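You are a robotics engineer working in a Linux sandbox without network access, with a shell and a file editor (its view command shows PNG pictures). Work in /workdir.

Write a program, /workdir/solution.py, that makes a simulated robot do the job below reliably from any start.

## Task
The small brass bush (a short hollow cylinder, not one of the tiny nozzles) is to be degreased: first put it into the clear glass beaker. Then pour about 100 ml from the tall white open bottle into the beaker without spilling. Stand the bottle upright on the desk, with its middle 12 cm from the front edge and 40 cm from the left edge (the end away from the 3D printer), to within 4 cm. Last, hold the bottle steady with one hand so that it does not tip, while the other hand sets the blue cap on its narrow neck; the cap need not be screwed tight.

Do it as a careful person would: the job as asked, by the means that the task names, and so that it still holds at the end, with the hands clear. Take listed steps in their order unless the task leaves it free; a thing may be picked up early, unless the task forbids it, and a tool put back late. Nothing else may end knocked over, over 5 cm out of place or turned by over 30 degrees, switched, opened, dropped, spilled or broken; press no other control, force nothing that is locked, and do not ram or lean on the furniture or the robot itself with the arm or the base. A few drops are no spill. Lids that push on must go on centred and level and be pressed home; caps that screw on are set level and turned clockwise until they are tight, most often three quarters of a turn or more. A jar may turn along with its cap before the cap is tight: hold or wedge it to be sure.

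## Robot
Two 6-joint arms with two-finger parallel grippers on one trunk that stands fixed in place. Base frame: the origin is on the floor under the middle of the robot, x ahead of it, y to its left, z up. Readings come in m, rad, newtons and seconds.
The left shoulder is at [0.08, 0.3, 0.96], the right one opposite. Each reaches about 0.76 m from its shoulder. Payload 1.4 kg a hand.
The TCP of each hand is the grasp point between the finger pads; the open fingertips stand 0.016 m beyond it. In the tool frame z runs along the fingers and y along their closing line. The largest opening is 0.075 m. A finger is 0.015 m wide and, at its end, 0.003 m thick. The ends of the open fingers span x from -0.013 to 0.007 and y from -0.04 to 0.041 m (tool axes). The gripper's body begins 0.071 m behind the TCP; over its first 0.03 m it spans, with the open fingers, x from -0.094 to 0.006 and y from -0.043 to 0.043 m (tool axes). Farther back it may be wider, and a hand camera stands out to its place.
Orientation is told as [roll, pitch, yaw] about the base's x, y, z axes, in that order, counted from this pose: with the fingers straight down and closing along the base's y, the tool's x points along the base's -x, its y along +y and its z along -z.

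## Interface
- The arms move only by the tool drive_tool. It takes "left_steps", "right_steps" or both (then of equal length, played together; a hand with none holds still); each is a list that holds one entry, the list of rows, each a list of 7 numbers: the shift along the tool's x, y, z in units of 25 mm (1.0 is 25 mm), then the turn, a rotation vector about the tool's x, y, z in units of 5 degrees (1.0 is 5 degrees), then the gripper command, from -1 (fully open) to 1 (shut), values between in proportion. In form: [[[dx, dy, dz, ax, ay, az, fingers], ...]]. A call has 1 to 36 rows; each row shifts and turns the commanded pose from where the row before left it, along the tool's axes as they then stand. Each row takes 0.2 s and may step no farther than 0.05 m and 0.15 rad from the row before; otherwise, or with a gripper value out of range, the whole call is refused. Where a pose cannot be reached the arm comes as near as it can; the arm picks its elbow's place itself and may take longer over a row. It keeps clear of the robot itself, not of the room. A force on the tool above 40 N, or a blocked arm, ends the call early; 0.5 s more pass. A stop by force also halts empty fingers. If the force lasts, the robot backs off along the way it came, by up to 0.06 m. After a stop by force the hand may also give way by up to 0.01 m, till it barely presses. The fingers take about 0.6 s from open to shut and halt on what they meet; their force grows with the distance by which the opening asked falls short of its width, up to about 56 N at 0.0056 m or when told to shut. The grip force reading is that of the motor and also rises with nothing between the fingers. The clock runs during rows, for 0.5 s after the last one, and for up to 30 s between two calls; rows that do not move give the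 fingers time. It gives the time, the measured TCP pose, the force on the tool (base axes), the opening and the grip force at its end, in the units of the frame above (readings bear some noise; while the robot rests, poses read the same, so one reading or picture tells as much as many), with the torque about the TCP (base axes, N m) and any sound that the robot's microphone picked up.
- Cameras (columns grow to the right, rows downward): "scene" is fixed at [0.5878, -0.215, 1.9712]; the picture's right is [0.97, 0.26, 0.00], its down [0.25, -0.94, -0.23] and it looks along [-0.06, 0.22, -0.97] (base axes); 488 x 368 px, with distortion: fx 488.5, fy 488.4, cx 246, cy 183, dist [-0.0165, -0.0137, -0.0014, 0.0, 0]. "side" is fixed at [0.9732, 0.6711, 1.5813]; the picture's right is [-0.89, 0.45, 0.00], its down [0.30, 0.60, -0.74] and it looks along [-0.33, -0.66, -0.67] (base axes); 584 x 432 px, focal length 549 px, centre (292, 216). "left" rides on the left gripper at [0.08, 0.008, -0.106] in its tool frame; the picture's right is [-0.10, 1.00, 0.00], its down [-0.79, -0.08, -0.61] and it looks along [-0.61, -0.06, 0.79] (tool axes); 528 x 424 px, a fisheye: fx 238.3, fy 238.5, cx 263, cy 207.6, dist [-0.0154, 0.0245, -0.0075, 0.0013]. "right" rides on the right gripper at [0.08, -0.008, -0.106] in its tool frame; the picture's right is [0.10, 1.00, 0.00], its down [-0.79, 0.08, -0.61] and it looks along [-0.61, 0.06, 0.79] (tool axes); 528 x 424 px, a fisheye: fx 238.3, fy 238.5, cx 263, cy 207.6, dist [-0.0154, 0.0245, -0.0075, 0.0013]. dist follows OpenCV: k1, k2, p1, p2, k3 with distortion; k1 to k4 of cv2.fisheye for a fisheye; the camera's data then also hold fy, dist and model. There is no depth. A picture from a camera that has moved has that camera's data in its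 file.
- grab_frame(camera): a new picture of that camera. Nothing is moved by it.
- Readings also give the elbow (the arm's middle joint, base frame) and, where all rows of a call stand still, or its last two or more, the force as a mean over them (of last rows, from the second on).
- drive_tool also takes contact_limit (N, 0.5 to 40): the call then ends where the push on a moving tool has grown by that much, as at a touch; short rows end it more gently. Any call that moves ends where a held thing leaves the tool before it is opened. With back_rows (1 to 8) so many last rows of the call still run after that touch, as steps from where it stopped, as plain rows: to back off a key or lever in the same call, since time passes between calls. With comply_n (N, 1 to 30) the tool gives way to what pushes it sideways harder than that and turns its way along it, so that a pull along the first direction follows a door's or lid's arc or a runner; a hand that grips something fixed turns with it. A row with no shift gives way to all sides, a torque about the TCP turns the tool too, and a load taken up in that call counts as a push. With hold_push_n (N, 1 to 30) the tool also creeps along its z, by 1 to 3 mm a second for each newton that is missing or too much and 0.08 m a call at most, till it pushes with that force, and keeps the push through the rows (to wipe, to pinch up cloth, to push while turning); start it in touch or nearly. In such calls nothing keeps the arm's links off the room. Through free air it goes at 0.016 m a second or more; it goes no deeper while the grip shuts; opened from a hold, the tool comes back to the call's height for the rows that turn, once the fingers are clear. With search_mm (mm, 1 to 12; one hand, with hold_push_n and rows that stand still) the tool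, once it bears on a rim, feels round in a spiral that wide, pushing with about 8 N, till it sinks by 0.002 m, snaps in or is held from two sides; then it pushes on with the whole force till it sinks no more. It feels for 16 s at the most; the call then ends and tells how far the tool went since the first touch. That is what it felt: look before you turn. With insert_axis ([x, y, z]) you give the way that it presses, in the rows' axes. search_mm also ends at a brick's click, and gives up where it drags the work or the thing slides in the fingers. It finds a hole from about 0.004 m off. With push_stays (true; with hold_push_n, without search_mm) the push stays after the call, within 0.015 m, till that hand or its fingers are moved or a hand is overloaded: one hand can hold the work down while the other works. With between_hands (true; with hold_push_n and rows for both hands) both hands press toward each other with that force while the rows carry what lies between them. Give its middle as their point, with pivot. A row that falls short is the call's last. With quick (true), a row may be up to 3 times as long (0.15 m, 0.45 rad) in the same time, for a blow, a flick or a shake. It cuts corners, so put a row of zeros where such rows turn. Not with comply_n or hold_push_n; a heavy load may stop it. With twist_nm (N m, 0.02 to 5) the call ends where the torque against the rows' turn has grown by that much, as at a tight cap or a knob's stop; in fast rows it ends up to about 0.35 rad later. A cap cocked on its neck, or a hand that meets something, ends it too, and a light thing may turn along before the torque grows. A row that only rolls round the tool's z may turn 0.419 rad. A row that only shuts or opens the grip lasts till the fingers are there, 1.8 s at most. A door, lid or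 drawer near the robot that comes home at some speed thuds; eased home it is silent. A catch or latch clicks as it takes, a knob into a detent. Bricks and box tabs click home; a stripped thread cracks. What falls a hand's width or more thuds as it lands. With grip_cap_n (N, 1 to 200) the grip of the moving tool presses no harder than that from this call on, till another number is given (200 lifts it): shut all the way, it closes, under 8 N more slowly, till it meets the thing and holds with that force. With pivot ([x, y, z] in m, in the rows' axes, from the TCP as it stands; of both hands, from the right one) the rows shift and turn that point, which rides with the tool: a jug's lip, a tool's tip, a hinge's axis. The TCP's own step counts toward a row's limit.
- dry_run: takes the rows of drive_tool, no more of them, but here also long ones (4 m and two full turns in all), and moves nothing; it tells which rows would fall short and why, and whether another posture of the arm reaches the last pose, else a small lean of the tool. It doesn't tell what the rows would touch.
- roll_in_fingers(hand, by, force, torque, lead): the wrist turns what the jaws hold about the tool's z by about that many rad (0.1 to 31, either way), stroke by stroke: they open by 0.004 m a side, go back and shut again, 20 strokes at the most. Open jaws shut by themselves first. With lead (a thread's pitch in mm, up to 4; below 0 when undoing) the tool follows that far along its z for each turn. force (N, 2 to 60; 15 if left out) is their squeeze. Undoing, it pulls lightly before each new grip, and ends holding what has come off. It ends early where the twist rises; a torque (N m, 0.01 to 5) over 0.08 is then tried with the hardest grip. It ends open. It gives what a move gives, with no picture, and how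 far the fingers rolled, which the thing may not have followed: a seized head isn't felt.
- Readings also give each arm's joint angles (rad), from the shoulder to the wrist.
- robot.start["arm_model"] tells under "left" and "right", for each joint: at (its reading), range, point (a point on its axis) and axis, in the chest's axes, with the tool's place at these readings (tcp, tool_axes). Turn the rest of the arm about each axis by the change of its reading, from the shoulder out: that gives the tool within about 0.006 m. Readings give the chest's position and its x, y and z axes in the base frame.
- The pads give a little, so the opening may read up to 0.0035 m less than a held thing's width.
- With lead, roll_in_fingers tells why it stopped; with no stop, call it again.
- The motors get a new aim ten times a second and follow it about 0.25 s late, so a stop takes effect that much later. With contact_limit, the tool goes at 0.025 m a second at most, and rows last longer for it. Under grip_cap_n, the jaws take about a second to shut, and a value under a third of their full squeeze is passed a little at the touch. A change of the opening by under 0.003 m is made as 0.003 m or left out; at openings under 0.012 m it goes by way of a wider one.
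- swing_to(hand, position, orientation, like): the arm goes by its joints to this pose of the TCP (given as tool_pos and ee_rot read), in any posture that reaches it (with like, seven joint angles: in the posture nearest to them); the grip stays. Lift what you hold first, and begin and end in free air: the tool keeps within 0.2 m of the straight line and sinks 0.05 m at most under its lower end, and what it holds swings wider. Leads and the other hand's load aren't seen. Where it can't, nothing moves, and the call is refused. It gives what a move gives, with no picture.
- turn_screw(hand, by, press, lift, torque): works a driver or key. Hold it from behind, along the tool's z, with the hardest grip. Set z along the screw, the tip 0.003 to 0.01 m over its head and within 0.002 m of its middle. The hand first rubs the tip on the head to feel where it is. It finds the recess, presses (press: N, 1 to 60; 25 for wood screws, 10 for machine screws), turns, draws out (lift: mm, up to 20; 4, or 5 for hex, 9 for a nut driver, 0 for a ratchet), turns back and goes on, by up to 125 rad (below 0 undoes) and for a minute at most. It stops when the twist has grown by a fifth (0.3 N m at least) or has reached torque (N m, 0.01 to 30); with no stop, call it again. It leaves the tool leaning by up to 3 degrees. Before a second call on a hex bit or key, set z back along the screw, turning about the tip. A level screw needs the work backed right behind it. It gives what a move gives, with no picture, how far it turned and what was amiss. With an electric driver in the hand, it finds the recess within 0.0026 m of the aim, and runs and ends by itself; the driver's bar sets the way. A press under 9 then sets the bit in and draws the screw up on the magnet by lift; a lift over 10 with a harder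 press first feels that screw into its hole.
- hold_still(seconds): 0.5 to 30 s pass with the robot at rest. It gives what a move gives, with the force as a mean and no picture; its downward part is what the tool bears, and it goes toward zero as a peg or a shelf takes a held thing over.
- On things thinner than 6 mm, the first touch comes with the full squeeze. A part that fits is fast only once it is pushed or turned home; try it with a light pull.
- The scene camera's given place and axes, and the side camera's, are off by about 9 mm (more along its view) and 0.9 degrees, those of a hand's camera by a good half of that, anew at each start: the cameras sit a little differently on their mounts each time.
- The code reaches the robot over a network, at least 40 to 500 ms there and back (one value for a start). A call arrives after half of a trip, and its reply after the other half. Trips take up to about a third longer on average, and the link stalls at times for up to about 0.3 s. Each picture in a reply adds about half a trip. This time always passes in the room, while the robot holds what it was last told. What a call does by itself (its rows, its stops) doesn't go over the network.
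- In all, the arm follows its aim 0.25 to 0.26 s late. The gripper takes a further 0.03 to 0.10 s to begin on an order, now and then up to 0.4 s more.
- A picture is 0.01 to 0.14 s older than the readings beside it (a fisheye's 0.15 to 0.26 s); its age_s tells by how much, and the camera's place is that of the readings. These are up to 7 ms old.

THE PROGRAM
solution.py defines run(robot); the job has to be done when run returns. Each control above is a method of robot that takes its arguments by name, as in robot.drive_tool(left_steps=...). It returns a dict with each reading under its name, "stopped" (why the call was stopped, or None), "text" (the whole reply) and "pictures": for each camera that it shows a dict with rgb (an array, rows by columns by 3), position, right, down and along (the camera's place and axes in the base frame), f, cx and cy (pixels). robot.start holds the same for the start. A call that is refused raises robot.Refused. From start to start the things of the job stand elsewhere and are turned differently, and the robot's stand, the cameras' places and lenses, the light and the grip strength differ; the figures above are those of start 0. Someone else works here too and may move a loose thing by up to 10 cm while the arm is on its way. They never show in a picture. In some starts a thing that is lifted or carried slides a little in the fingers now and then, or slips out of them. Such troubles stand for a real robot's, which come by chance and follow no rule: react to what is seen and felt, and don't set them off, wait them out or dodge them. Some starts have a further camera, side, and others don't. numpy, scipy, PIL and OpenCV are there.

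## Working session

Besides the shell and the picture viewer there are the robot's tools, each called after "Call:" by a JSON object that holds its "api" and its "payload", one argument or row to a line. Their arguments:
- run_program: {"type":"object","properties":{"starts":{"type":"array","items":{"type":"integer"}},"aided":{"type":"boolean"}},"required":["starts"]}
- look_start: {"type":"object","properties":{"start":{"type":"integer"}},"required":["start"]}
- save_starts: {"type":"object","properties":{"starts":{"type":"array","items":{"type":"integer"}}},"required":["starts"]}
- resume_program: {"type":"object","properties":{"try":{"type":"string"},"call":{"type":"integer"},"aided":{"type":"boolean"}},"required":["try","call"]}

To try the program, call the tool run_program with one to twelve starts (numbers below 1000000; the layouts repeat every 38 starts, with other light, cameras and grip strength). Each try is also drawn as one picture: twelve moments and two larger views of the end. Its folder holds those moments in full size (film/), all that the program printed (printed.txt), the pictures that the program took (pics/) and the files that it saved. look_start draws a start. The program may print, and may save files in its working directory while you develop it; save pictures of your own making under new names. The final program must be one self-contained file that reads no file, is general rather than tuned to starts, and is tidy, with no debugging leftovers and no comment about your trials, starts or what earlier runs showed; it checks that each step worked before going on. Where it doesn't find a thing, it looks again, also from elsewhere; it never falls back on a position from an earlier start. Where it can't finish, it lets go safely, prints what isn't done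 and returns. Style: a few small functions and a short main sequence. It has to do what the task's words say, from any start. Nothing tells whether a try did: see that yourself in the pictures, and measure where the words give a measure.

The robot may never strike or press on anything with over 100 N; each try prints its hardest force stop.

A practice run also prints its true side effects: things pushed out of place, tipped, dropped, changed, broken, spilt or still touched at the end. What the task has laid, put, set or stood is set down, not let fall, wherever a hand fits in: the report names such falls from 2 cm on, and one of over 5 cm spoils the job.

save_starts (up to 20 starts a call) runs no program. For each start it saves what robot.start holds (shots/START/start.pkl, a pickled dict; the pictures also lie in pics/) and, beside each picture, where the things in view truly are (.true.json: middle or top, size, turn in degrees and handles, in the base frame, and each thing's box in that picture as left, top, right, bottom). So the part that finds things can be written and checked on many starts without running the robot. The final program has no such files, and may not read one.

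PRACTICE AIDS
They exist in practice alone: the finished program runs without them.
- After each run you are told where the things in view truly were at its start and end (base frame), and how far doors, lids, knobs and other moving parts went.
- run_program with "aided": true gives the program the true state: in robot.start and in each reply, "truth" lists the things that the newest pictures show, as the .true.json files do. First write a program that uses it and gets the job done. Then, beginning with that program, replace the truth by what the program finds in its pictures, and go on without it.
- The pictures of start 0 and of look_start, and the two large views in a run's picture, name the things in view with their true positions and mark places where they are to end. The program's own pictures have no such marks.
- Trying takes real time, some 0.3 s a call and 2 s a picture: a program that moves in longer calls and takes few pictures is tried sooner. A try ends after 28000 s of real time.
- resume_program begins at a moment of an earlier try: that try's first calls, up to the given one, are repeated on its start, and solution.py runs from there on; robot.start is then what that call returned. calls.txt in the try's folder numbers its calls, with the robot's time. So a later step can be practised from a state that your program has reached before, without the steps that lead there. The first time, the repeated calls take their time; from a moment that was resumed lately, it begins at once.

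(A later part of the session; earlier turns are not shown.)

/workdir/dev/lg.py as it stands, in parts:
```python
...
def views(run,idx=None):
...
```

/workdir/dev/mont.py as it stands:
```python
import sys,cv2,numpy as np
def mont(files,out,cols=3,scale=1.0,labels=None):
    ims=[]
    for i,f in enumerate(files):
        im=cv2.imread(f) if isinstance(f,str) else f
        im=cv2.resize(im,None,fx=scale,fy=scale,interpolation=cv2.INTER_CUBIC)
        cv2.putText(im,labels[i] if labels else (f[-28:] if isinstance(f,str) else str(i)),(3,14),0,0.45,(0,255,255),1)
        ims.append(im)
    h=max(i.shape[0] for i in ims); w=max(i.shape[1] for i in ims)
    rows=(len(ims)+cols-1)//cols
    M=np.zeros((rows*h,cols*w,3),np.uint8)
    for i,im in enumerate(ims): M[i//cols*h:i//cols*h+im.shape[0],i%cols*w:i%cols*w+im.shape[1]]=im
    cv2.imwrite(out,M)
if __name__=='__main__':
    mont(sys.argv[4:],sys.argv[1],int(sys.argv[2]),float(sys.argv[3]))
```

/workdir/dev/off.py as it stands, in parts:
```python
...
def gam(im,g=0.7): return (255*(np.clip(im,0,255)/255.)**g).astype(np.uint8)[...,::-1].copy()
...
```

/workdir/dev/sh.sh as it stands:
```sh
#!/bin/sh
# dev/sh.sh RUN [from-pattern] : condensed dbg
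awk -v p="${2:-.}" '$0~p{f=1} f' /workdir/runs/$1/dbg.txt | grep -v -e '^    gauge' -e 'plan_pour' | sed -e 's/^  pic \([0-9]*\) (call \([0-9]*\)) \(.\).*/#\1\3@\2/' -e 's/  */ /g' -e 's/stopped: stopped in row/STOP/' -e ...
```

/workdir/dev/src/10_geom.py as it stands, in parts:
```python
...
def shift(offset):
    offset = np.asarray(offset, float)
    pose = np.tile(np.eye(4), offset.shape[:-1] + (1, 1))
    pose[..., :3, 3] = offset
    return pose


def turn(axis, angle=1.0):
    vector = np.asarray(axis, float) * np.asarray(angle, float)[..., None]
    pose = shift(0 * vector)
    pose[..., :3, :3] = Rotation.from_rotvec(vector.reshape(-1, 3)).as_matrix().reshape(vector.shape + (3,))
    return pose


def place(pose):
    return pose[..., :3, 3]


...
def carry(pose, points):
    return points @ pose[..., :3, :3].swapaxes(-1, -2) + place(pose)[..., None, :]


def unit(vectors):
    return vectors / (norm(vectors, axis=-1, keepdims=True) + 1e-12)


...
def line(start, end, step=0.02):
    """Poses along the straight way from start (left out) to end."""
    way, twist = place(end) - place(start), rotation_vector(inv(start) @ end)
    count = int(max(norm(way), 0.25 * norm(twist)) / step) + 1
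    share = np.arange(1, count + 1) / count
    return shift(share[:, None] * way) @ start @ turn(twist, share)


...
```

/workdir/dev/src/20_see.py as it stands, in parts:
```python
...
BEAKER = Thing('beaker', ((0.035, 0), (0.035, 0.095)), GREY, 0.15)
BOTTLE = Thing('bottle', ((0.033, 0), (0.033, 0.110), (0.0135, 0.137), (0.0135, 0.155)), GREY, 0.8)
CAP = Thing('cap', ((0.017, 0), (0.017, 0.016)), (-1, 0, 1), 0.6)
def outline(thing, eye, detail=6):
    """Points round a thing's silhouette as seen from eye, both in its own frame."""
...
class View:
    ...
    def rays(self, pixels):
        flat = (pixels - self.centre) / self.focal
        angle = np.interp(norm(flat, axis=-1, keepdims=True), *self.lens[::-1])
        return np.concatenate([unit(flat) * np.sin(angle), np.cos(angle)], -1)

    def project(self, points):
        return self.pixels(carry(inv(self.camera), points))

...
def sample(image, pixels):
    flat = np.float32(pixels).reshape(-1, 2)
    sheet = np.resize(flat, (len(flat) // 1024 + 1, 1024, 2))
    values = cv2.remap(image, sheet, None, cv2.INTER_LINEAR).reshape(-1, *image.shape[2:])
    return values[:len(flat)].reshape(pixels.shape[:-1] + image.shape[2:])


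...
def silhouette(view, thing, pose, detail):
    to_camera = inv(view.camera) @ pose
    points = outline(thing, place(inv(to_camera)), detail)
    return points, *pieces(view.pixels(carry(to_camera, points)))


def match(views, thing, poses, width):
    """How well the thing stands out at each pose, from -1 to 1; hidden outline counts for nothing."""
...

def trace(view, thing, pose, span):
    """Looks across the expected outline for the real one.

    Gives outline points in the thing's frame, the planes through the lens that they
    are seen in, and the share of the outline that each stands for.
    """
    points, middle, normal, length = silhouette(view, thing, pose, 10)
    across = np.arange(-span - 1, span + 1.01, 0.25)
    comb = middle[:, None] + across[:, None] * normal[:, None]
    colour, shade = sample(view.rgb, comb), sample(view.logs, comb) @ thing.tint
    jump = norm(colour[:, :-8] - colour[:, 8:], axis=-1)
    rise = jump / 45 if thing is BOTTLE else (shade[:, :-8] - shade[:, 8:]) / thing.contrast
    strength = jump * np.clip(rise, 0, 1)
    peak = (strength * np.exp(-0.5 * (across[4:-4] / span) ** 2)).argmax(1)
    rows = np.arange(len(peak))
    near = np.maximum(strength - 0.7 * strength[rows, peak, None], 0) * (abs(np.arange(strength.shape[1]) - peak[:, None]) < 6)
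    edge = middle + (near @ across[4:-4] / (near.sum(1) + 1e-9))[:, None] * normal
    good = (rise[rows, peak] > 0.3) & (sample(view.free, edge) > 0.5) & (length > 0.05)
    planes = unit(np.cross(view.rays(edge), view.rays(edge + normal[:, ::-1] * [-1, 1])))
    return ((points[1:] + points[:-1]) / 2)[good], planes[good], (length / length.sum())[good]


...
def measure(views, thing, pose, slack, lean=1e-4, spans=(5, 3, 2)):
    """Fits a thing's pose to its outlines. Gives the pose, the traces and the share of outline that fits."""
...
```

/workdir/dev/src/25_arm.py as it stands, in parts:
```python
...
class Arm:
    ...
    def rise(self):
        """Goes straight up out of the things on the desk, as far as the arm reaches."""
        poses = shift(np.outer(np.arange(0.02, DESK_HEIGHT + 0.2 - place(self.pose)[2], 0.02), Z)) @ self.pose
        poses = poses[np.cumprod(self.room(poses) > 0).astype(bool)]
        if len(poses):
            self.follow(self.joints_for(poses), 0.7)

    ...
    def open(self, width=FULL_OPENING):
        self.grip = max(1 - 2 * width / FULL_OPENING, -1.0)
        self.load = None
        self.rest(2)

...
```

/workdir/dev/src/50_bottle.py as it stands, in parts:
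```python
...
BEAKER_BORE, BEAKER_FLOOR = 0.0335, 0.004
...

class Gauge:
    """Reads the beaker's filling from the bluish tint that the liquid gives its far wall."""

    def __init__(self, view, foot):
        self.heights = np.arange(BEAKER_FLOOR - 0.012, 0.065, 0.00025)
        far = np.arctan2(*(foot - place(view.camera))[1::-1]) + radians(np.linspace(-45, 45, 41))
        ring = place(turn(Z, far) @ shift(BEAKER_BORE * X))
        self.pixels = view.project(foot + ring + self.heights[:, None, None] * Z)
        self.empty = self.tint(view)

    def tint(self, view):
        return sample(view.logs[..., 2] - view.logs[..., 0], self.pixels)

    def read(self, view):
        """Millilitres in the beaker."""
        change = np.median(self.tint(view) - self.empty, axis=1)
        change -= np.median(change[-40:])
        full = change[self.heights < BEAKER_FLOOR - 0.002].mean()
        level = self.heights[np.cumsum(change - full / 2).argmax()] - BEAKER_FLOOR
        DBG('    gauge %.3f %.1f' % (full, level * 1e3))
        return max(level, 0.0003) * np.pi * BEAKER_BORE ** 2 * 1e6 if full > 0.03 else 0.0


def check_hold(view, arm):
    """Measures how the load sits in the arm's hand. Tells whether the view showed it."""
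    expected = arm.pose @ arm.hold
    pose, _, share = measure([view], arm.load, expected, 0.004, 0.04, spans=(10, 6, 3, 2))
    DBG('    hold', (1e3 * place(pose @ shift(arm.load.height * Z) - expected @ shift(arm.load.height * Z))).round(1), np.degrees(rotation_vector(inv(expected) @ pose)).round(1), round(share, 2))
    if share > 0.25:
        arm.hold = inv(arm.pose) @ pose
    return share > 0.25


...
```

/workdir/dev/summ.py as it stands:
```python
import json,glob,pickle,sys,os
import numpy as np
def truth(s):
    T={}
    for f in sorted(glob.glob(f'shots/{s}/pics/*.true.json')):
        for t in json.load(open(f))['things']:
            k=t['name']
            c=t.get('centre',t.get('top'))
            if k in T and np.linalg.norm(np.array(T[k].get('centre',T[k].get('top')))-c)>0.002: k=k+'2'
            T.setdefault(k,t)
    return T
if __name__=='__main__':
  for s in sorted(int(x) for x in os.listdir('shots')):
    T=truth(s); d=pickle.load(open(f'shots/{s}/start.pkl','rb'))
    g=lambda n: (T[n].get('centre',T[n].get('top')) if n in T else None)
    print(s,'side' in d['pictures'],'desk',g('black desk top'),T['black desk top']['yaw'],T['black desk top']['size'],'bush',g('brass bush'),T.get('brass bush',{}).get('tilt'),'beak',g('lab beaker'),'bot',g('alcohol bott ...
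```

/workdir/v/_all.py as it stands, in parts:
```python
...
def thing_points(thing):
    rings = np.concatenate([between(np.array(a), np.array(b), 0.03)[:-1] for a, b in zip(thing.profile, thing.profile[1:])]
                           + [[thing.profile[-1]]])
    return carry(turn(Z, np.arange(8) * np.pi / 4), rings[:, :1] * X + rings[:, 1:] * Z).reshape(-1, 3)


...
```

```bash
cd /workdir && dev/sh.sh 014_start4 plan_bottle | head -48; grep gauge runs/014_start4/dbg.txt | awk '{printf "%s/%s ",$2,$3}'; python3 dev/lg.py 014_start4 pics 20,23,24,38,48,51
```

```text
 plan_bottle right 75 0.12
#16r@88  find bottle 0.53 0.53 [-0.002 0.01 0]
#17r@92  find bottle 0.49 0.5 [0.003 0.007 0]
 glance bottle [3.4 2.5 -0.7]
 at [0.1 0.5 -0.2]
#18r@98  find bottle 0.46 0.67 [-0.121 -0.12 0.001]
 glance bottle None
 plan_bottle right 75 0.13
#19r@102  find bottle 0.45 0.54 [-0.002 0 0]
 find beaker 0.66 0.68 [0.011 0.013 0]
#20r@107  find bottle 0.55 0.46 [-0.078 -0.06 0]
 glance bottle [0.9 0.6 -0.2]
 at [0.8 -0.9 -0]
#21r@113  find bottle 0.6 0.6 [0.017 0 0]
 glance bottle [-0.3 -2.7 -0.4]
 at [0.3 1.3 -0.2]
 grasped 0.064
 plan_watch 0.5 around 345.0 0.25 0.17 shown 1.0 1.0 False -0.84
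#22l@125 #23l@131  hold [-2.4 -2 -2.5] [-1.5 -3 0] 0.7
#24l@137  hold [0.5 0.1 -0.8] [0.6 -0.7 0] 0.56
#25l@139  pour 55.0 true 54.1 ml 0.0 rate 0.0 t 194.4 [0.3 -0.1 -10.1]
 hold [4.1 -0.2 -0.7] [0.8 0.8 -0] 0.58
#26l@141  pour 58.0 true 57.6 ml 0.0 rate 0.0 t 195.8 [0.4 -0.4 -9.7]
 hold [0.1 -1.5 0.6] [0.1 -0.7 0] 0.52
#27l@143  pour 61.0 true 60.5 ml 0.0 rate 0.0 t 197.2 [-0.5 -0.2 -8.5]
 hold [-3.8 -0.2 0.2] [-0.6 -0.2 0] 0.67
#28l@145  pour 64.0 true 63.6 ml 0.0 rate 0.0 t 198.3 [-0.2 -0.1 2.5]
 hold [-2.1 1.2 1.1] [-0.6 -0.3 0] 0.63
#29l@147  pour 67.0 true 66.6 ml 0.0 rate 0.0 t 199.7 [0.3 -0.5 5.6]
 hold [-1.2 0.5 0.9] [-0 -0.3 0] 0.63
#30l@149  pour 70.0 true 70.0 ml 0.0 rate 0.0 t 201.1 [1.7 0.5 3.3]
 hold [-2.2 0.7 -0.2] [-0.6 0.5 -0] 0.55
#31l@151  pour 73.0 true 73.2 ml 0.0 rate 0.0 t 202.3 [0.1 -0.1 -1.4]
 hold [-0.6 -0.9 1.7] [0.6 -1.7 -0] 0.52
#32l@153  pour 76.0 true 75.9 ml 0.0 rate 0.0 t 203.7 [-0.6 0.6 1.8]
 hold [3.2 0.8 -0.8] [1.3 1.5 -0] 0.46
#33l@155  pour 79.0 true 79.1 ml 0.0 rate 0.0 t 205.1 [-0 -1.1 -10]
 hold [-3.9 -6.9 2.7] [-0.9 -0.4 -0] 0.37
#34l@157  pour 82.0 true 81.5 ml 0.0 rate 0.0 t 207.1 [0.6 0.2 5.6]
 hold [0.3 -0.4 -0.6] [-0.4 -1 -0] 0.38
#35l@159  pour 85.0 true 85.5 ml 1.1 rate 0.8 t 208.5 [1.1 1 5.3]
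#36l@161  pour 87.0 true 86.6 ml 1.1 rate 0.0 t 209.6 [-0.4 0.2 0.6]
#37l@163  pour 89.0 true 89.2 ml 1.1 rate 0.0 t 210.7 [0.2 -0.3 1.4]
#38l@165  pour 91.0 true 91.2 ml 1.1 rate 0.0 t 211.8 [-0.1 -0.6 -1.7]
#39l@167  pour 93.0 true 93.0 ml 1.1 rate 0.0 t 212.8 [0.5 0.8 -0.4]
#40l@169  pour 95.0 true 95.3 ml 1.1 rate 0.0 t 213.9 [1.3 -0 1.2]
#41l@171  pour 97.0 true 97.0 ml 1.1 rate 0.0 t 215.1 [1 1.1 3.4]
#42l@173  pour 99.0 true 99.1 ml 1.1 rate 0.0 t 216.2 [-0.1 -0.3 -3.2]
0.006/-6.2 0.003/-0.7 0.008/-1.7 -0.008/61.0 -0.008/61.0 -0.001/61.0 -0.005/61.0 -0.005/61.0 -0.012/61.0 -0.024/61.0 0.126/-0.7 0.183/-2.7 0.184/-2.0 0.194/-4.2 0.180/-5.0 0.210/-4.2 0.243/-3.5 0.253/-1.2 0.254/3.5 0.244/0.0 0.227/-1.0 0.227/-1.5 0.220/-1.7 0.214/-2.0 0.213/-2.2 0.206/-3.2 0.200/-3.5 
```

View /workdir/v/a.png

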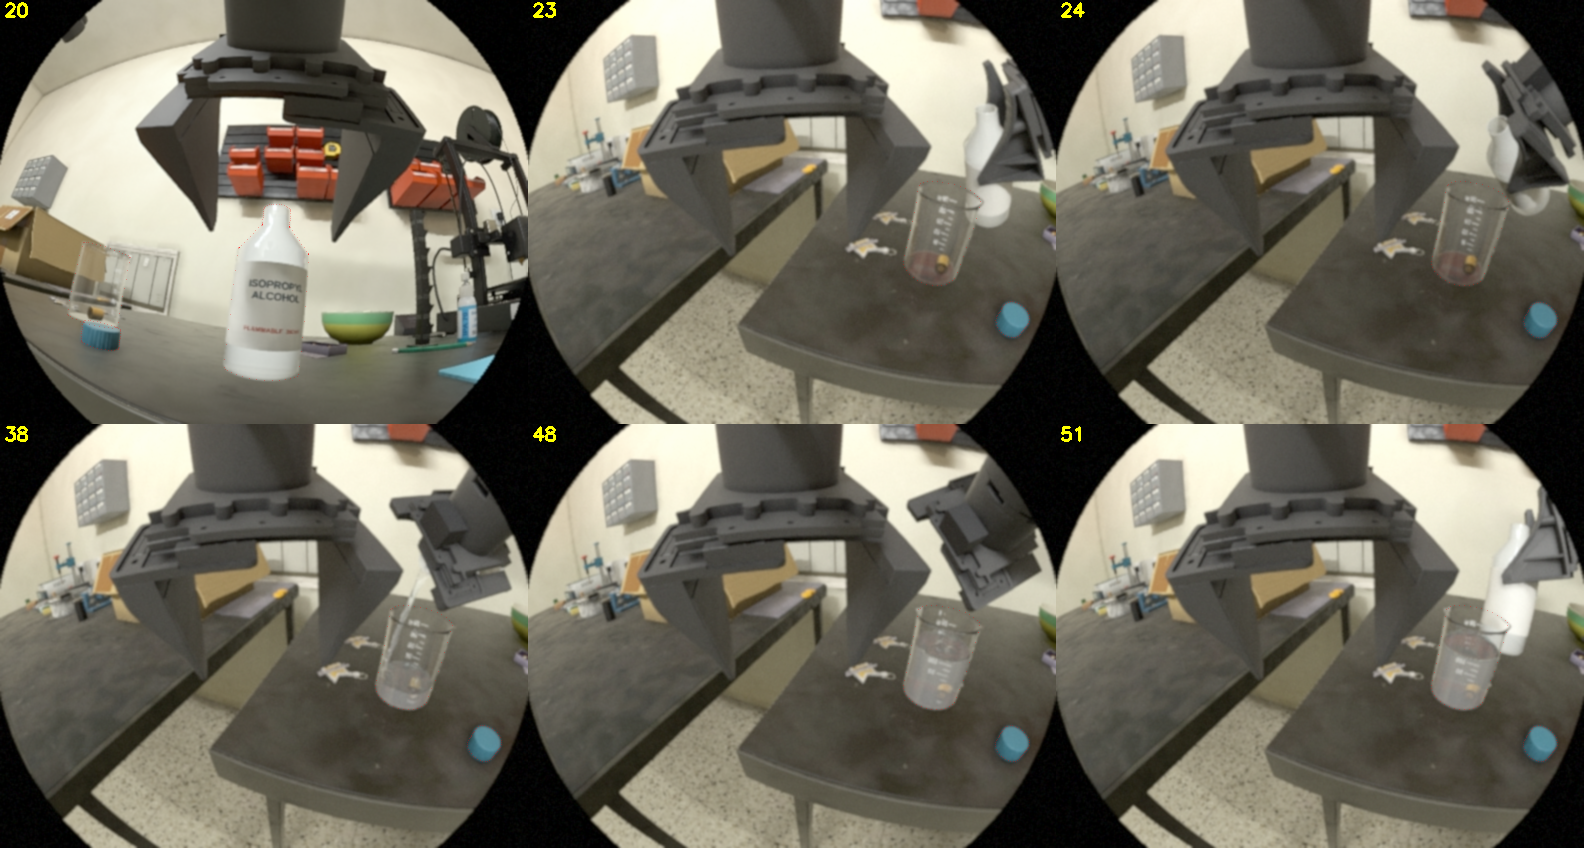

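```bash
cd /workdir && cat > dev/pours.py <<'E'
from lg import *
import re
def pour_views(run):
    L=open(f'runs/{run}/dbg.txt').read().split('\n'); idx=[]; ang=[]; cur=None
    for l in L:
        m=re.match(r'  pic (\d+)',l)
        if m: cur=int(m[1])
        m=re.match(r'  pour ([\d.]+) true ([\d.]+)',l)
        if m: idx.append(cur); ang.append(float(m[2]))
        if l.startswith('  poured') and cur not in idx: idx.append(cur); ang.append(0)
    idx=[idx[0]-1]+idx; V=views(run,idx); V[0].ang=55
    for v,a in zip(V[1:],ang): v.ang=a
    foot=place(measure([V[0]],BEAKER,shift(V[0].state['spots']['beaker']),0.002)[0])
    return V,foot
if __name__=='__main__':
    rows=[]
    for run in sys.argv[1:]:
        V,foot=pour_views(run); G=Gauge(V[0],foot); e=sample(V[0].logs,G.pixels)
        D=np.array([sample(v.logs,G.pixels)-e for v in V[1:]])
        cols=[]
        for f in (D.mean(-1)*1.5,(D[...,2]-D[...,0])*3):
            m=np.median(f,2); m=m-np.median(m[:,-40:],1,keepdims=True)*0
            cols.append(cv2.resize(np.uint8(np.clip(128+255*m.T[::-1],0,255)),(330,190),interpolation=cv2.INTER_NEAREST))
        im=cv2.cvtColor(np.hstack(cols),cv2.COLOR_GRAY2BGR)
        c=V[0].project(foot[None]+.045*Z)[0].astype(int); crop=lambda a:cv2.resize(cv2.getRectSubPix(a,(110,140),c.tolist()),(150,190),interpolation=cv2.INTER_CUBIC)[::-1,::-1]
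        k=len(V)-5
        ex=[crop(gam(V[0].rgb))]+[x for j in (k,-2) for x in (crop(gam(V[j].rgb)),crop(np.uint8(np.clip(128+350*(V[j].logs-V[0].logs),0,255))[...,::-1].copy()))]
        rows.append(np.hstack([im]+ex))
    cv2.imwrite('v/a.png',np.vstack(rows))
E
python3 dev/pours.py 013_start13 014_start1 014_start2 014_start4 014_start8; for s in 1 2 8; do grep -E '^  (pour |plan_watch)' runs/014_start$s/dbg.txt | awk '$1=="plan_watch"{print;next} $6>0{printf "%s:%s ",$4,$6} END{print ""}'; done
```

```text
  plan_watch 0.51 around 330.0 0.25 0.17 shown 1.0 1.0 False -0.91
84.8:1.1 86.6:1.1 89.4:1.1 91.2:1.1 92.7:1.1 95.4:1.1 97.0:18.5 97.0:31.7 97.6:2.6 98.7:1.1 101.1:1.1 103.0:1.1 105.3:1.1 107.3:1.1 109.2:3.5 110.8:1.1 
  plan_watch 0.51 around 240.0 0.3 0.17 shown 1.0 1.0 False -0.52
84.9:4.4 86.8:17.6 86.8:30.0 87.1:38.8 88.2:30.8 89.9:30.8 91.8:33.5 94.2:27.3 95.9:30.8 98.1:37.9 99.2:49.4 99.2:79.3 
  plan_watch 0.5 around 315.0 0.25 0.17 shown 1.0 1.0 False -0.84
88.1:37.9 88.1:60.8 88.1:74.9 88.1:85.5 90.4:114.6 
```

View /workdir/v/a.png

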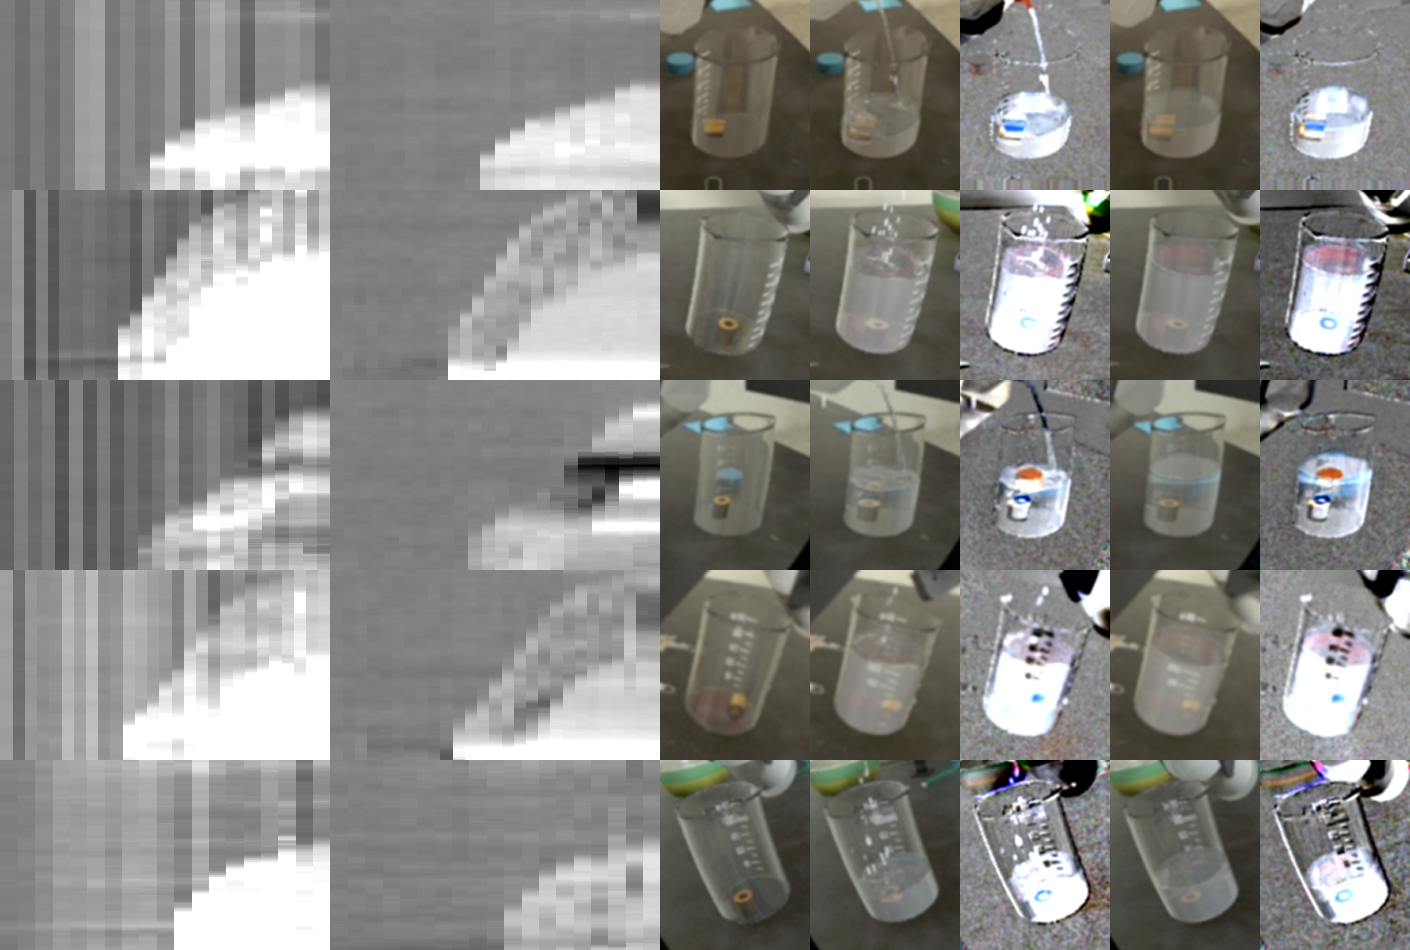

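```bash
cd /workdir && python3 - <<'E'
p='dev/src/50_bottle.py'; s=open(p).read()
a=s.index('class Gauge:'); b=s.index('def check_hold(')
s=s[:a]+'''class Gauge:
    """Reads the beaker's filling from how high its far wall has changed, for a camera that stays put."""

    def __init__(self, view, foot):
        self.heights = np.arange(BEAKER_FLOOR - 0.015, 0.075, 0.00025)
        far = np.arctan2(*(foot - place(view.camera))[1::-1]) + radians(np.linspace(-60, 60, 49))
        ring = place(turn(Z, far) @ shift(BEAKER_BORE * X))
        self.wall = view.project(foot + ring + self.heights[:, None, None] * Z)
        self.surround = view.project(foot + thing_points(BEAKER) * np.linspace(1.5, 3, 8)[:, None, None] * [1, 1, 0.2])
        self.empty = view.logs

    def changes(self, view):
        change = cv2.GaussianBlur(view.logs - self.empty, (0, 0), 0.8)
        exposure = np.median(sample(change, self.surround), axis=(0, 1))
        return norm(sample(change, self.wall) - exposure, axis=-1)

    def read(self, view):
        """Millilitres in the beaker."""
        wet = np.clip(self.changes(view) / 0.1 - 1, -0.7, 0.7).mean(1)
        level = self.heights[np.cumsum(wet).argmax()] - BEAKER_FLOOR
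        return max(level, 0) * np.pi * BEAKER_BORE ** 2 * 1e6


'''+s[b:]
open(p,'w').write(s)
E
cat > dev/t4.py <<'E'
from pours import *
rows=[]
for run in sys.argv[1:]:
    V,foot=pour_views(run); G=Gauge(V[0],foot)
    C=np.array([G.changes(v) for v in V[1:]]); ml=[G.read(v) for v in V[1:]]
    print(run,' '.join('%.0f:%.0f'%(v.ang,m) for v,m in zip(V[1:],ml)))
    im=cv2.cvtColor(cv2.resize(np.uint8(np.clip(C[:,::-1].transpose(1,0,2).reshape(C.shape[1],-1)*800,0,255)),(1500,180),interpolation=cv2.INTER_AREA),cv2.COLOR_GRAY2BGR)
    for i,m in enumerate(ml):
        y=int(180*(1-(m/3526+.015)/.086)); cv2.line(im,(int(i*1500/len(ml)),y),(int((i+.4)*1500/len(ml)),y),(0,0,255))
    rows.append(im)
cv2.imwrite('v/a.png',np.vstack(rows))
E
python3 dev/t4.py 013_start13 014_start1 014_start2 014_start4 014_start8
```

```text
013_start13 55:0 57:0 61:0 64:0 67:0 70:0 73:0 76:0 79:0 82:0 85:11 87:29 87:42 87:56 87:57 88:70 89:75 89:80 89:87 90:97 0:102 0:100
014_start1 55:0 57:0 61:0 64:0 67:0 70:0 73:0 76:0 79:0 82:0 85:34 87:52 89:77 91:103 93:127 95:150 97:171 97:182 98:193 99:198 101:249 103:216 105:249 107:249 109:249 111:249 0:249 0:249
014_start2 55:0 58:0 61:0 64:0 67:0 70:0 73:0 76:0 79:0 82:0 85:5 87:19 87:34 87:47 88:51 90:65 92:83 94:101 96:121 98:138 99:160 99:170 0:175 0:175
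014_start4 54:0 58:0 60:0 64:0 67:0 70:0 73:0 76:0 79:0 82:0 86:14 87:27 89:46 91:64 93:85 95:109 97:133 99:155 101:169 101:182 103:191 105:200 105:204 105:209 105:215 0:213 0:249
014_start8 55:0 58:0 61:0 64:0 67:0 70:0 73:0 76:0 79:0 82:0 85:23 88:41 88:64 88:95 88:105 88:93 90:159 0:102 0:249
```

View /workdir/v/a.png

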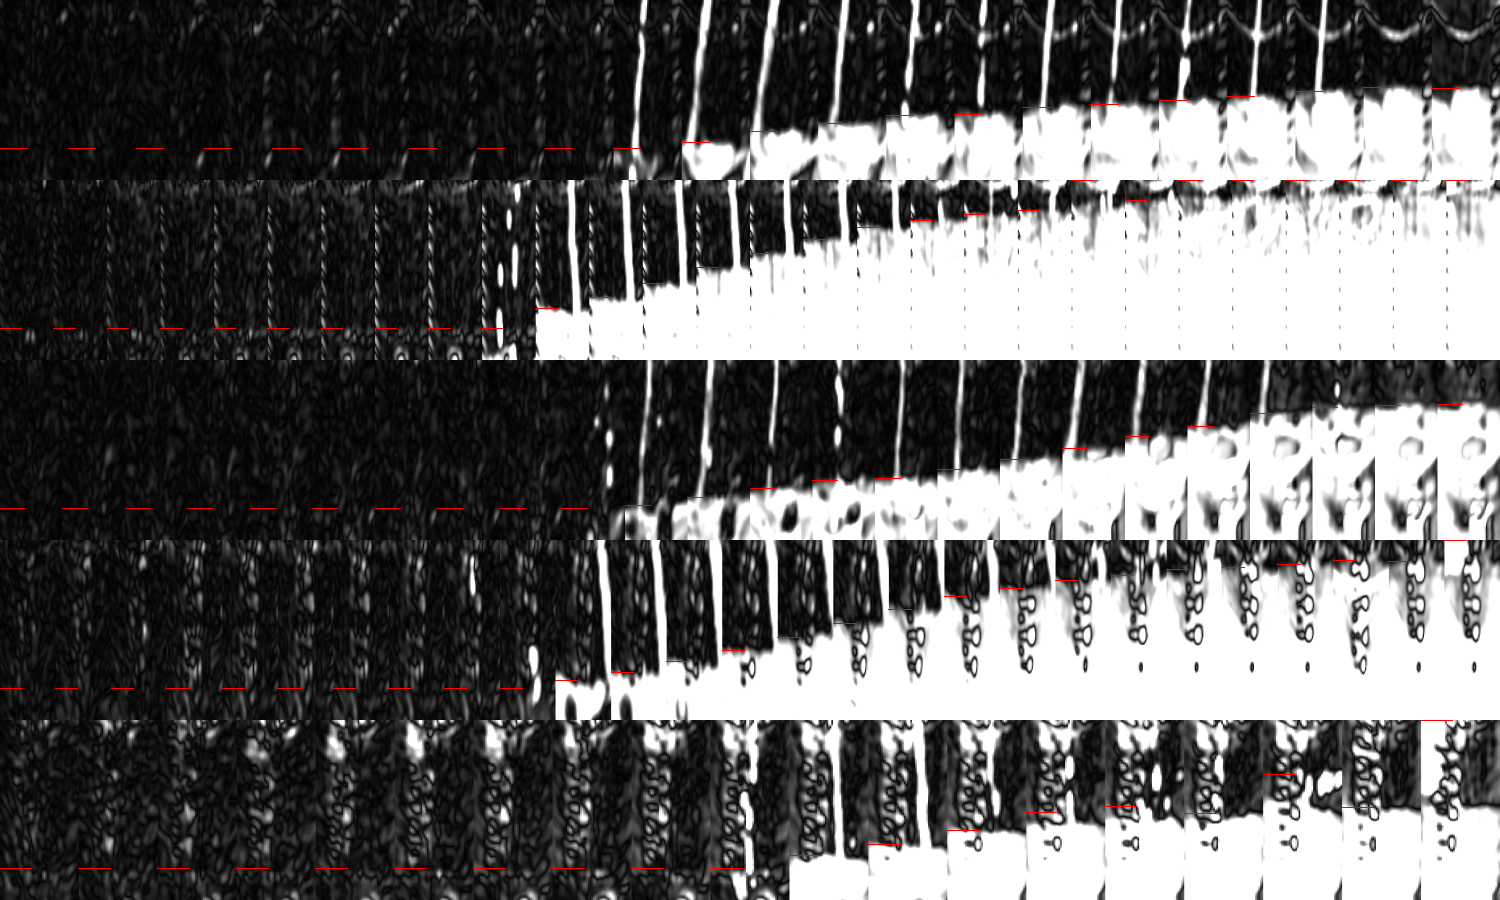

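```bash
cd /workdir && python3 - <<'E'
p='dev/src/50_bottle.py'; s=open(p).read()
s=s.replace('''        wet = np.clip(self.changes(view) / 0.1 - 1, -0.7, 0.7).mean(1)
        level = self.heights[np.cumsum(wet).argmax()] - BEAKER_FLOOR
''','''        wet = np.clip(np.quantile(self.changes(view), 0.3, axis=1) / 0.11 - 1, -1, 1)
        level = self.heights[np.cumsum(wet).argmax()] - BEAKER_FLOOR
''')
open(p,'w').write(s)
E
python3 dev/t4.py 013_start13 014_start1 014_start2 014_start4 014_start8
cat > dev/capv.py <<'E'
from lg import *
def crop(v,items,c,z=3,w=130,h=150):
    im=gam(cv2.resize(cv2.getRectSubPix(v.rgb,(w,h),[float(c[0]),float(c[1])]),None,fx=z,fy=z,interpolation=cv2.INTER_CUBIC),.7)
    for th,pose in items:
        for u in silhouette(v,th,pose,8)[1]: cv2.circle(im,np.round((u-c+[w/2,h/2])*z-.5).astype(int).tolist(),0,(0,0,255))
    im=im[::-1,::-1].copy(); cv2.putText(im,str(v.i),(4,16),0,.6,(0,255,255),2); return im
if __name__=='__main__':
  ims=[]
  for a in sys.argv[1:]:
    run,idx=a.split(':')
    for v in views(run,[int(x) for x in idx.split(',')]):
        hold=v.state['hold'][v.arm.name=='right']; it=[(CAP,v.arm.pose@hold)] if hold is not None else []
        if 'bottle' in v.state['spots']: it.append((BOTTLE,shift(v.state['spots']['bottle'])))
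        ims.append(crop(v,it,v.project(carry(v.arm.pose,np.array([[.015,0,.015]])))[0],z=2,w=160,h=170))
  ims+=[0*ims[0]]*(-len(ims)%5)
  cv2.imwrite('v/a.png',np.vstack([np.hstack(ims[i:i+5]) for i in range(0,len(ims),5)]))
E
python3 dev/capv.py 014_start1:57,58,61,63,64 014_start4:58,59,62,64,65 014_start2:52,53,56,58,59
```

```text
013_start13 55:0 57:0 61:0 64:0 67:0 70:0 73:0 76:0 79:0 82:0 85:6 87:26 87:41 87:50 87:54 88:64 89:72 89:77 89:82 90:92 0:97 0:83
014_start1 55:0 57:0 61:0 64:0 67:0 70:0 73:0 76:0 79:0 82:0 85:32 87:50 89:73 91:100 93:124 95:147 97:168 97:182 98:190 99:197 101:206 103:212 105:219 107:223 109:249 111:227 0:249 0:249
014_start2 55:0 58:0 61:0 64:0 67:0 70:0 73:0 76:0 79:0 82:0 85:0 87:17 87:31 87:44 88:48 90:62 92:80 94:97 96:118 98:135 99:155 99:166 0:170 0:169
014_start4 54:0 58:0 60:0 64:0 67:0 70:0 73:0 76:0 79:0 82:0 86:9 87:24 89:40 91:63 93:81 95:105 97:130 99:147 101:167 101:176 103:188 105:191 105:199 105:205 105:208 0:211 0:211
014_start8 55:0 58:0 61:0 64:0 67:0 70:0 73:0 76:0 79:0 82:0 85:17 88:38 88:63 88:75 88:84 88:88 90:97 0:100 0:102
```

View /workdir/v/a.png

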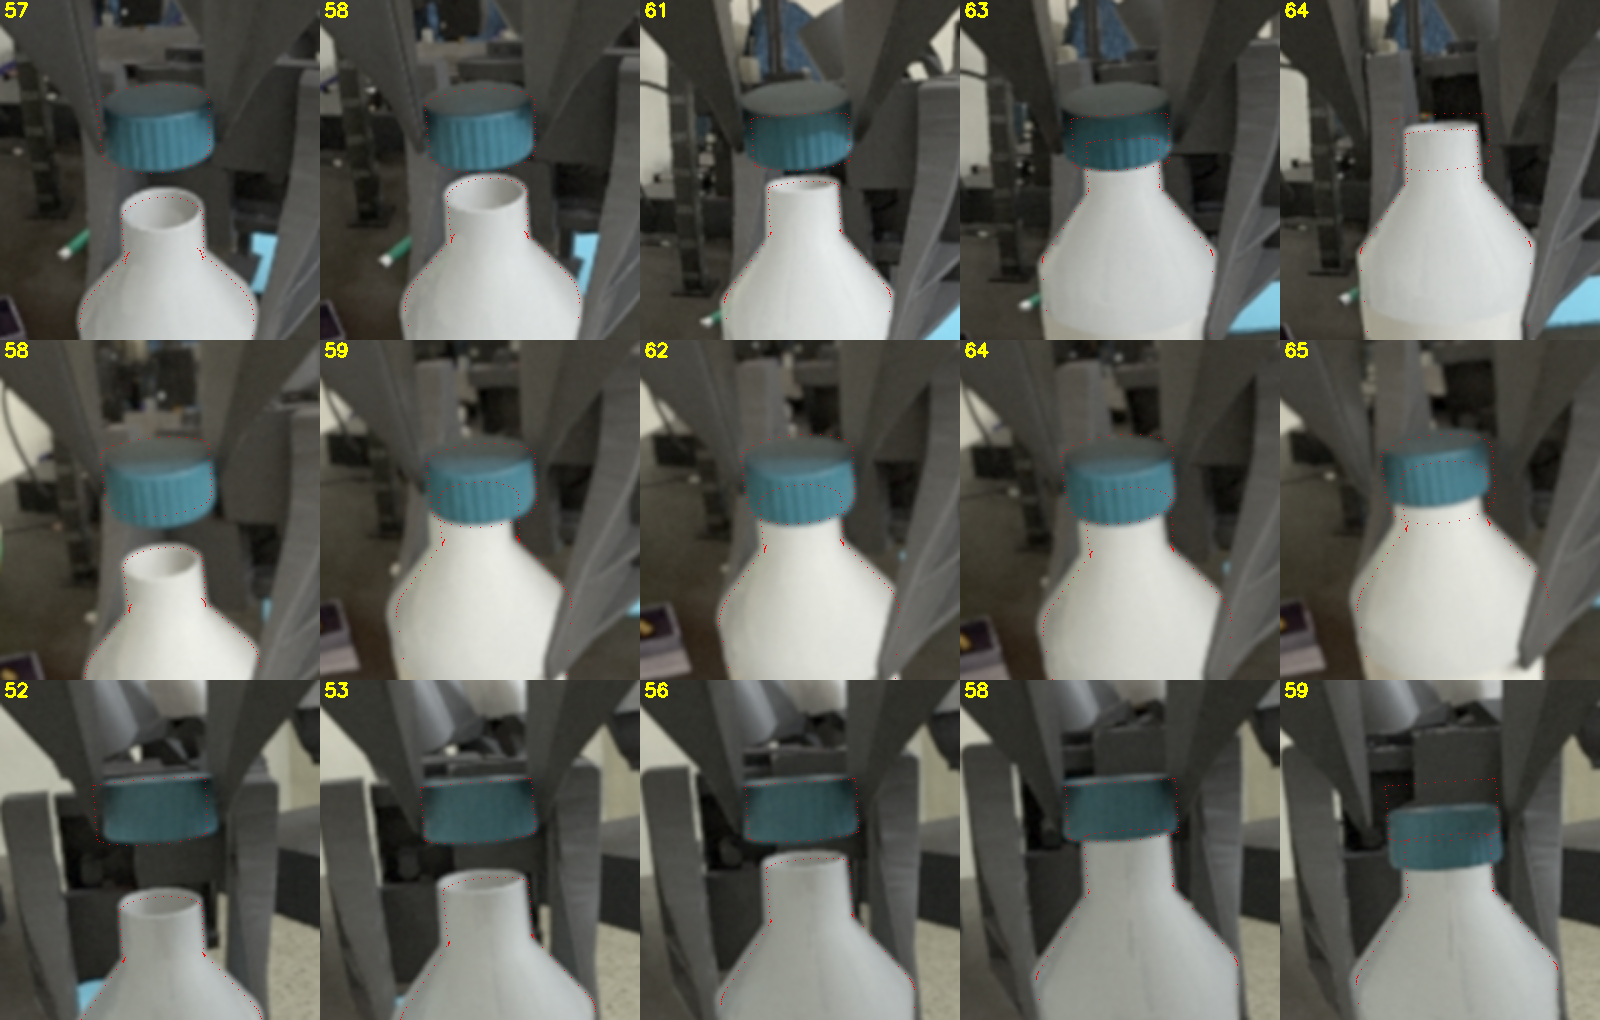

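```bash
cd /workdir
python3 dev/lg.py 014_start1 pics 62 && cp v/a.png v/1.png && python3 dev/lg.py 014_start4 pics 63 && cp v/a.png v/2.png && python3 dev/lg.py 014_start2 pics 57 && cp v/a.png v/3.png && python3 dev/lg.py 014_start8 pics 44,46 && cp v/a.png v/4.png && python3 dev/lg.py 014_start2 pics 49 && cp v/a.png v/5.png && python3 -c "
import cv2,numpy as np
r=lambda i:cv2.imread(f'v/{i}.png')
cv2.imwrite('v/a.png',np.vstack([np.hstack([r(1),r(2),r(3)]),np.hstack([r(4),r(5)])]))"
```

```text
(no output)
```

View /workdir/v/a.png

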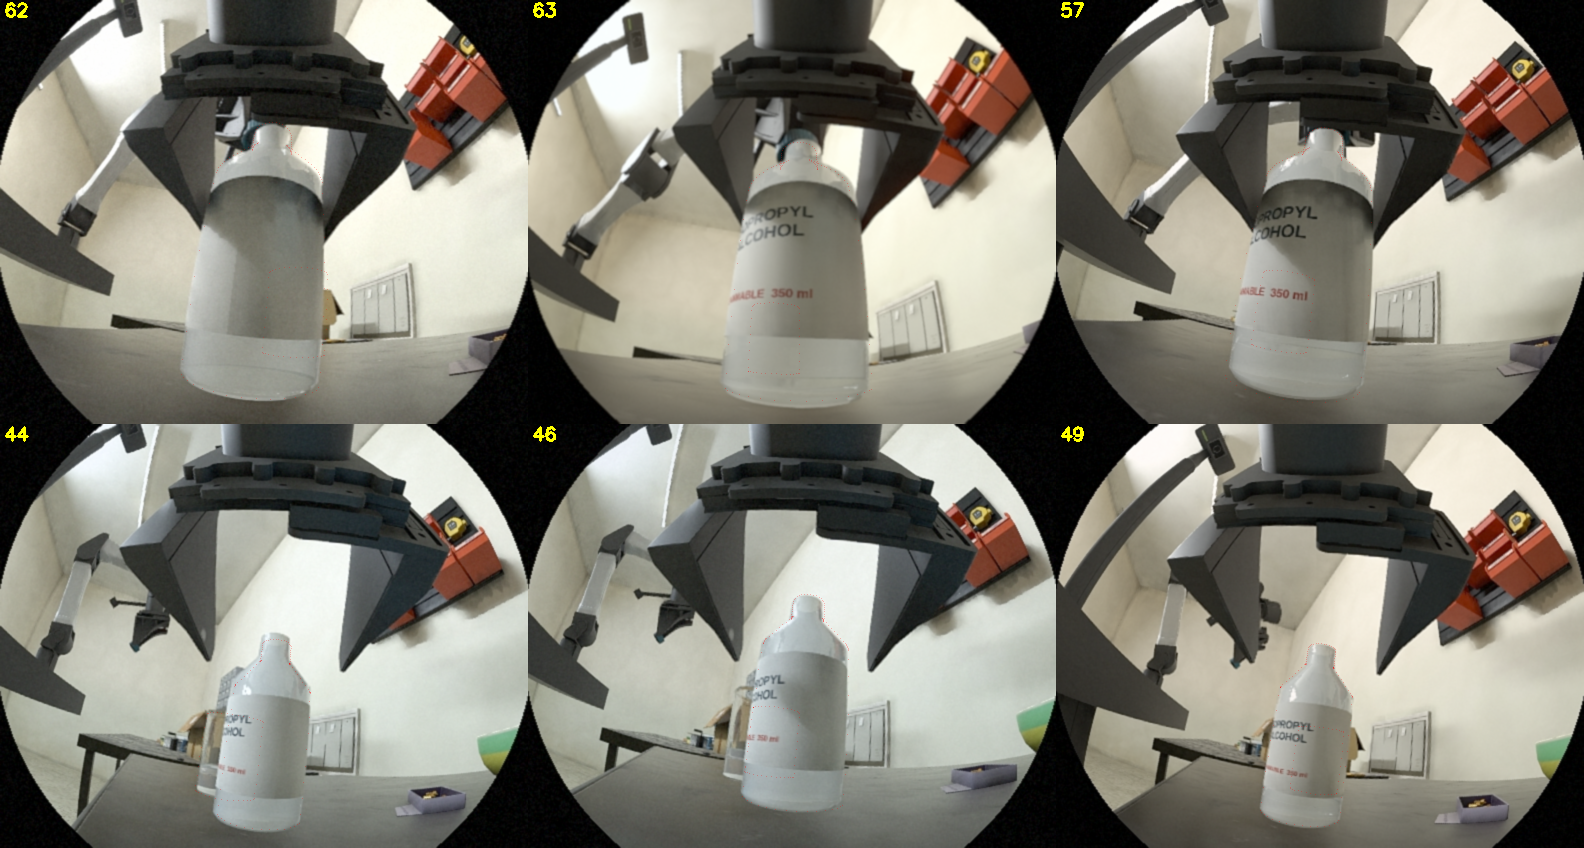

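```bash
cd /workdir && python3 - <<'E'
p='dev/src/20_see.py'; s=open(p).read()
s=s.replace('''    good = (rise[rows, peak] > 0.3) & (sample(view.free, edge) > 0.5) & (length > 0.05)
    planes = unit(np.cross(view.rays(edge), view.rays(edge + normal[:, ::-1] * [-1, 1])))
''','''    along = normal[:, ::-1] * [-1, 1]
    askew = norm(sample(view.rgb, edge + 2 * along) - sample(view.rgb, edge - 2 * along), axis=-1) / (jump[rows, peak] + 1e-9)
    good = (rise[rows, peak] > 0.3) & (askew < ASK) & (sample(view.free, edge) > 0.5) & (length > 0.05)
    planes = unit(np.cross(view.rays(edge), view.rays(edge + along)))
''').replace('jump / 45 if','jump / JMP if')
s=s.replace('def trace(','ASK=.7;JMP=30\ndef trace(')
open(p,'w').write(s)
E
cat > dev/t3.py <<'E'
from lg import *
import off
D=[]
for run,idx in (('013_start1',[17]),('013_start13',[20,21,22]),('014_start4',[16,17,18,20,21,55,57]),('014_start8',[44,46,55]),('014_start2',[49,51]),('014_start1',[54,56])):
    D+=[(v,v.state['spots']['bottle']) for v in views(run,idx)]
for off.ASK,off.JMP in ((99,45),(.7,45),(.7,30),(.5,30),(.7,20),(.5,20)):
    T=[];F=[]
    for v,spot in D:
        p,_,sh=measure([v],BOTTLE,shift(spot),.005,spans=(10,6,3,2)); T.append(sh); f=[]
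        for d in (.025,.05,.08):
            r=[measure([v],BOTTLE,shift(spot+d*np.array([np.cos(a),np.sin(a),0])),.005,spans=(8,5,3,2)) for a in np.arange(6)*np.pi/3]
            f+=[x[2] for x in r if norm(place(x[0]-p))>=.008]
        F+=f
    print(off.ASK,off.JMP,'true',(np.sort(T)*100).round().astype(int),'false 50/90/97/max',np.percentile(F,[50,90,97,100]).round(2).tolist())
E
python3 dev/t3.py
```

```text
99 45 true [56 61 61 64 65 66 68 68 70 73 74 77 81 82 82 82 82 84] false 50/90/97/max [0.17, 0.39, 0.48, 0.73]
0.7 45 true [53 56 58 60 63 64 64 67 67 67 70 74 78 78 79 80 80 80] false 50/90/97/max [0.14, 0.3, 0.4, 0.68]
0.7 30 true [53 53 58 63 63 63 63 66 68 68 69 74 76 77 81 83 84 84] false 50/90/97/max [0.17, 0.36, 0.44, 0.6]
0.5 30 true [53 54 58 58 63 64 66 66 66 66 69 73 73 77 78 79 82 86] false 50/90/97/max [0.16, 0.34, 0.42, 0.61]
0.7 20 true [53 59 59 62 63 63 66 68 70 71 71 71 75 79 81 82 82 84] false 50/90/97/max [0.21, 0.4, 0.47, 0.63]
0.5 20 true [55 55 58 60 62 62 63 63 66 66 67 72 74 75 76 79 80 86] false 50/90/97/max [0.18, 0.37, 0.44, 0.59]
```

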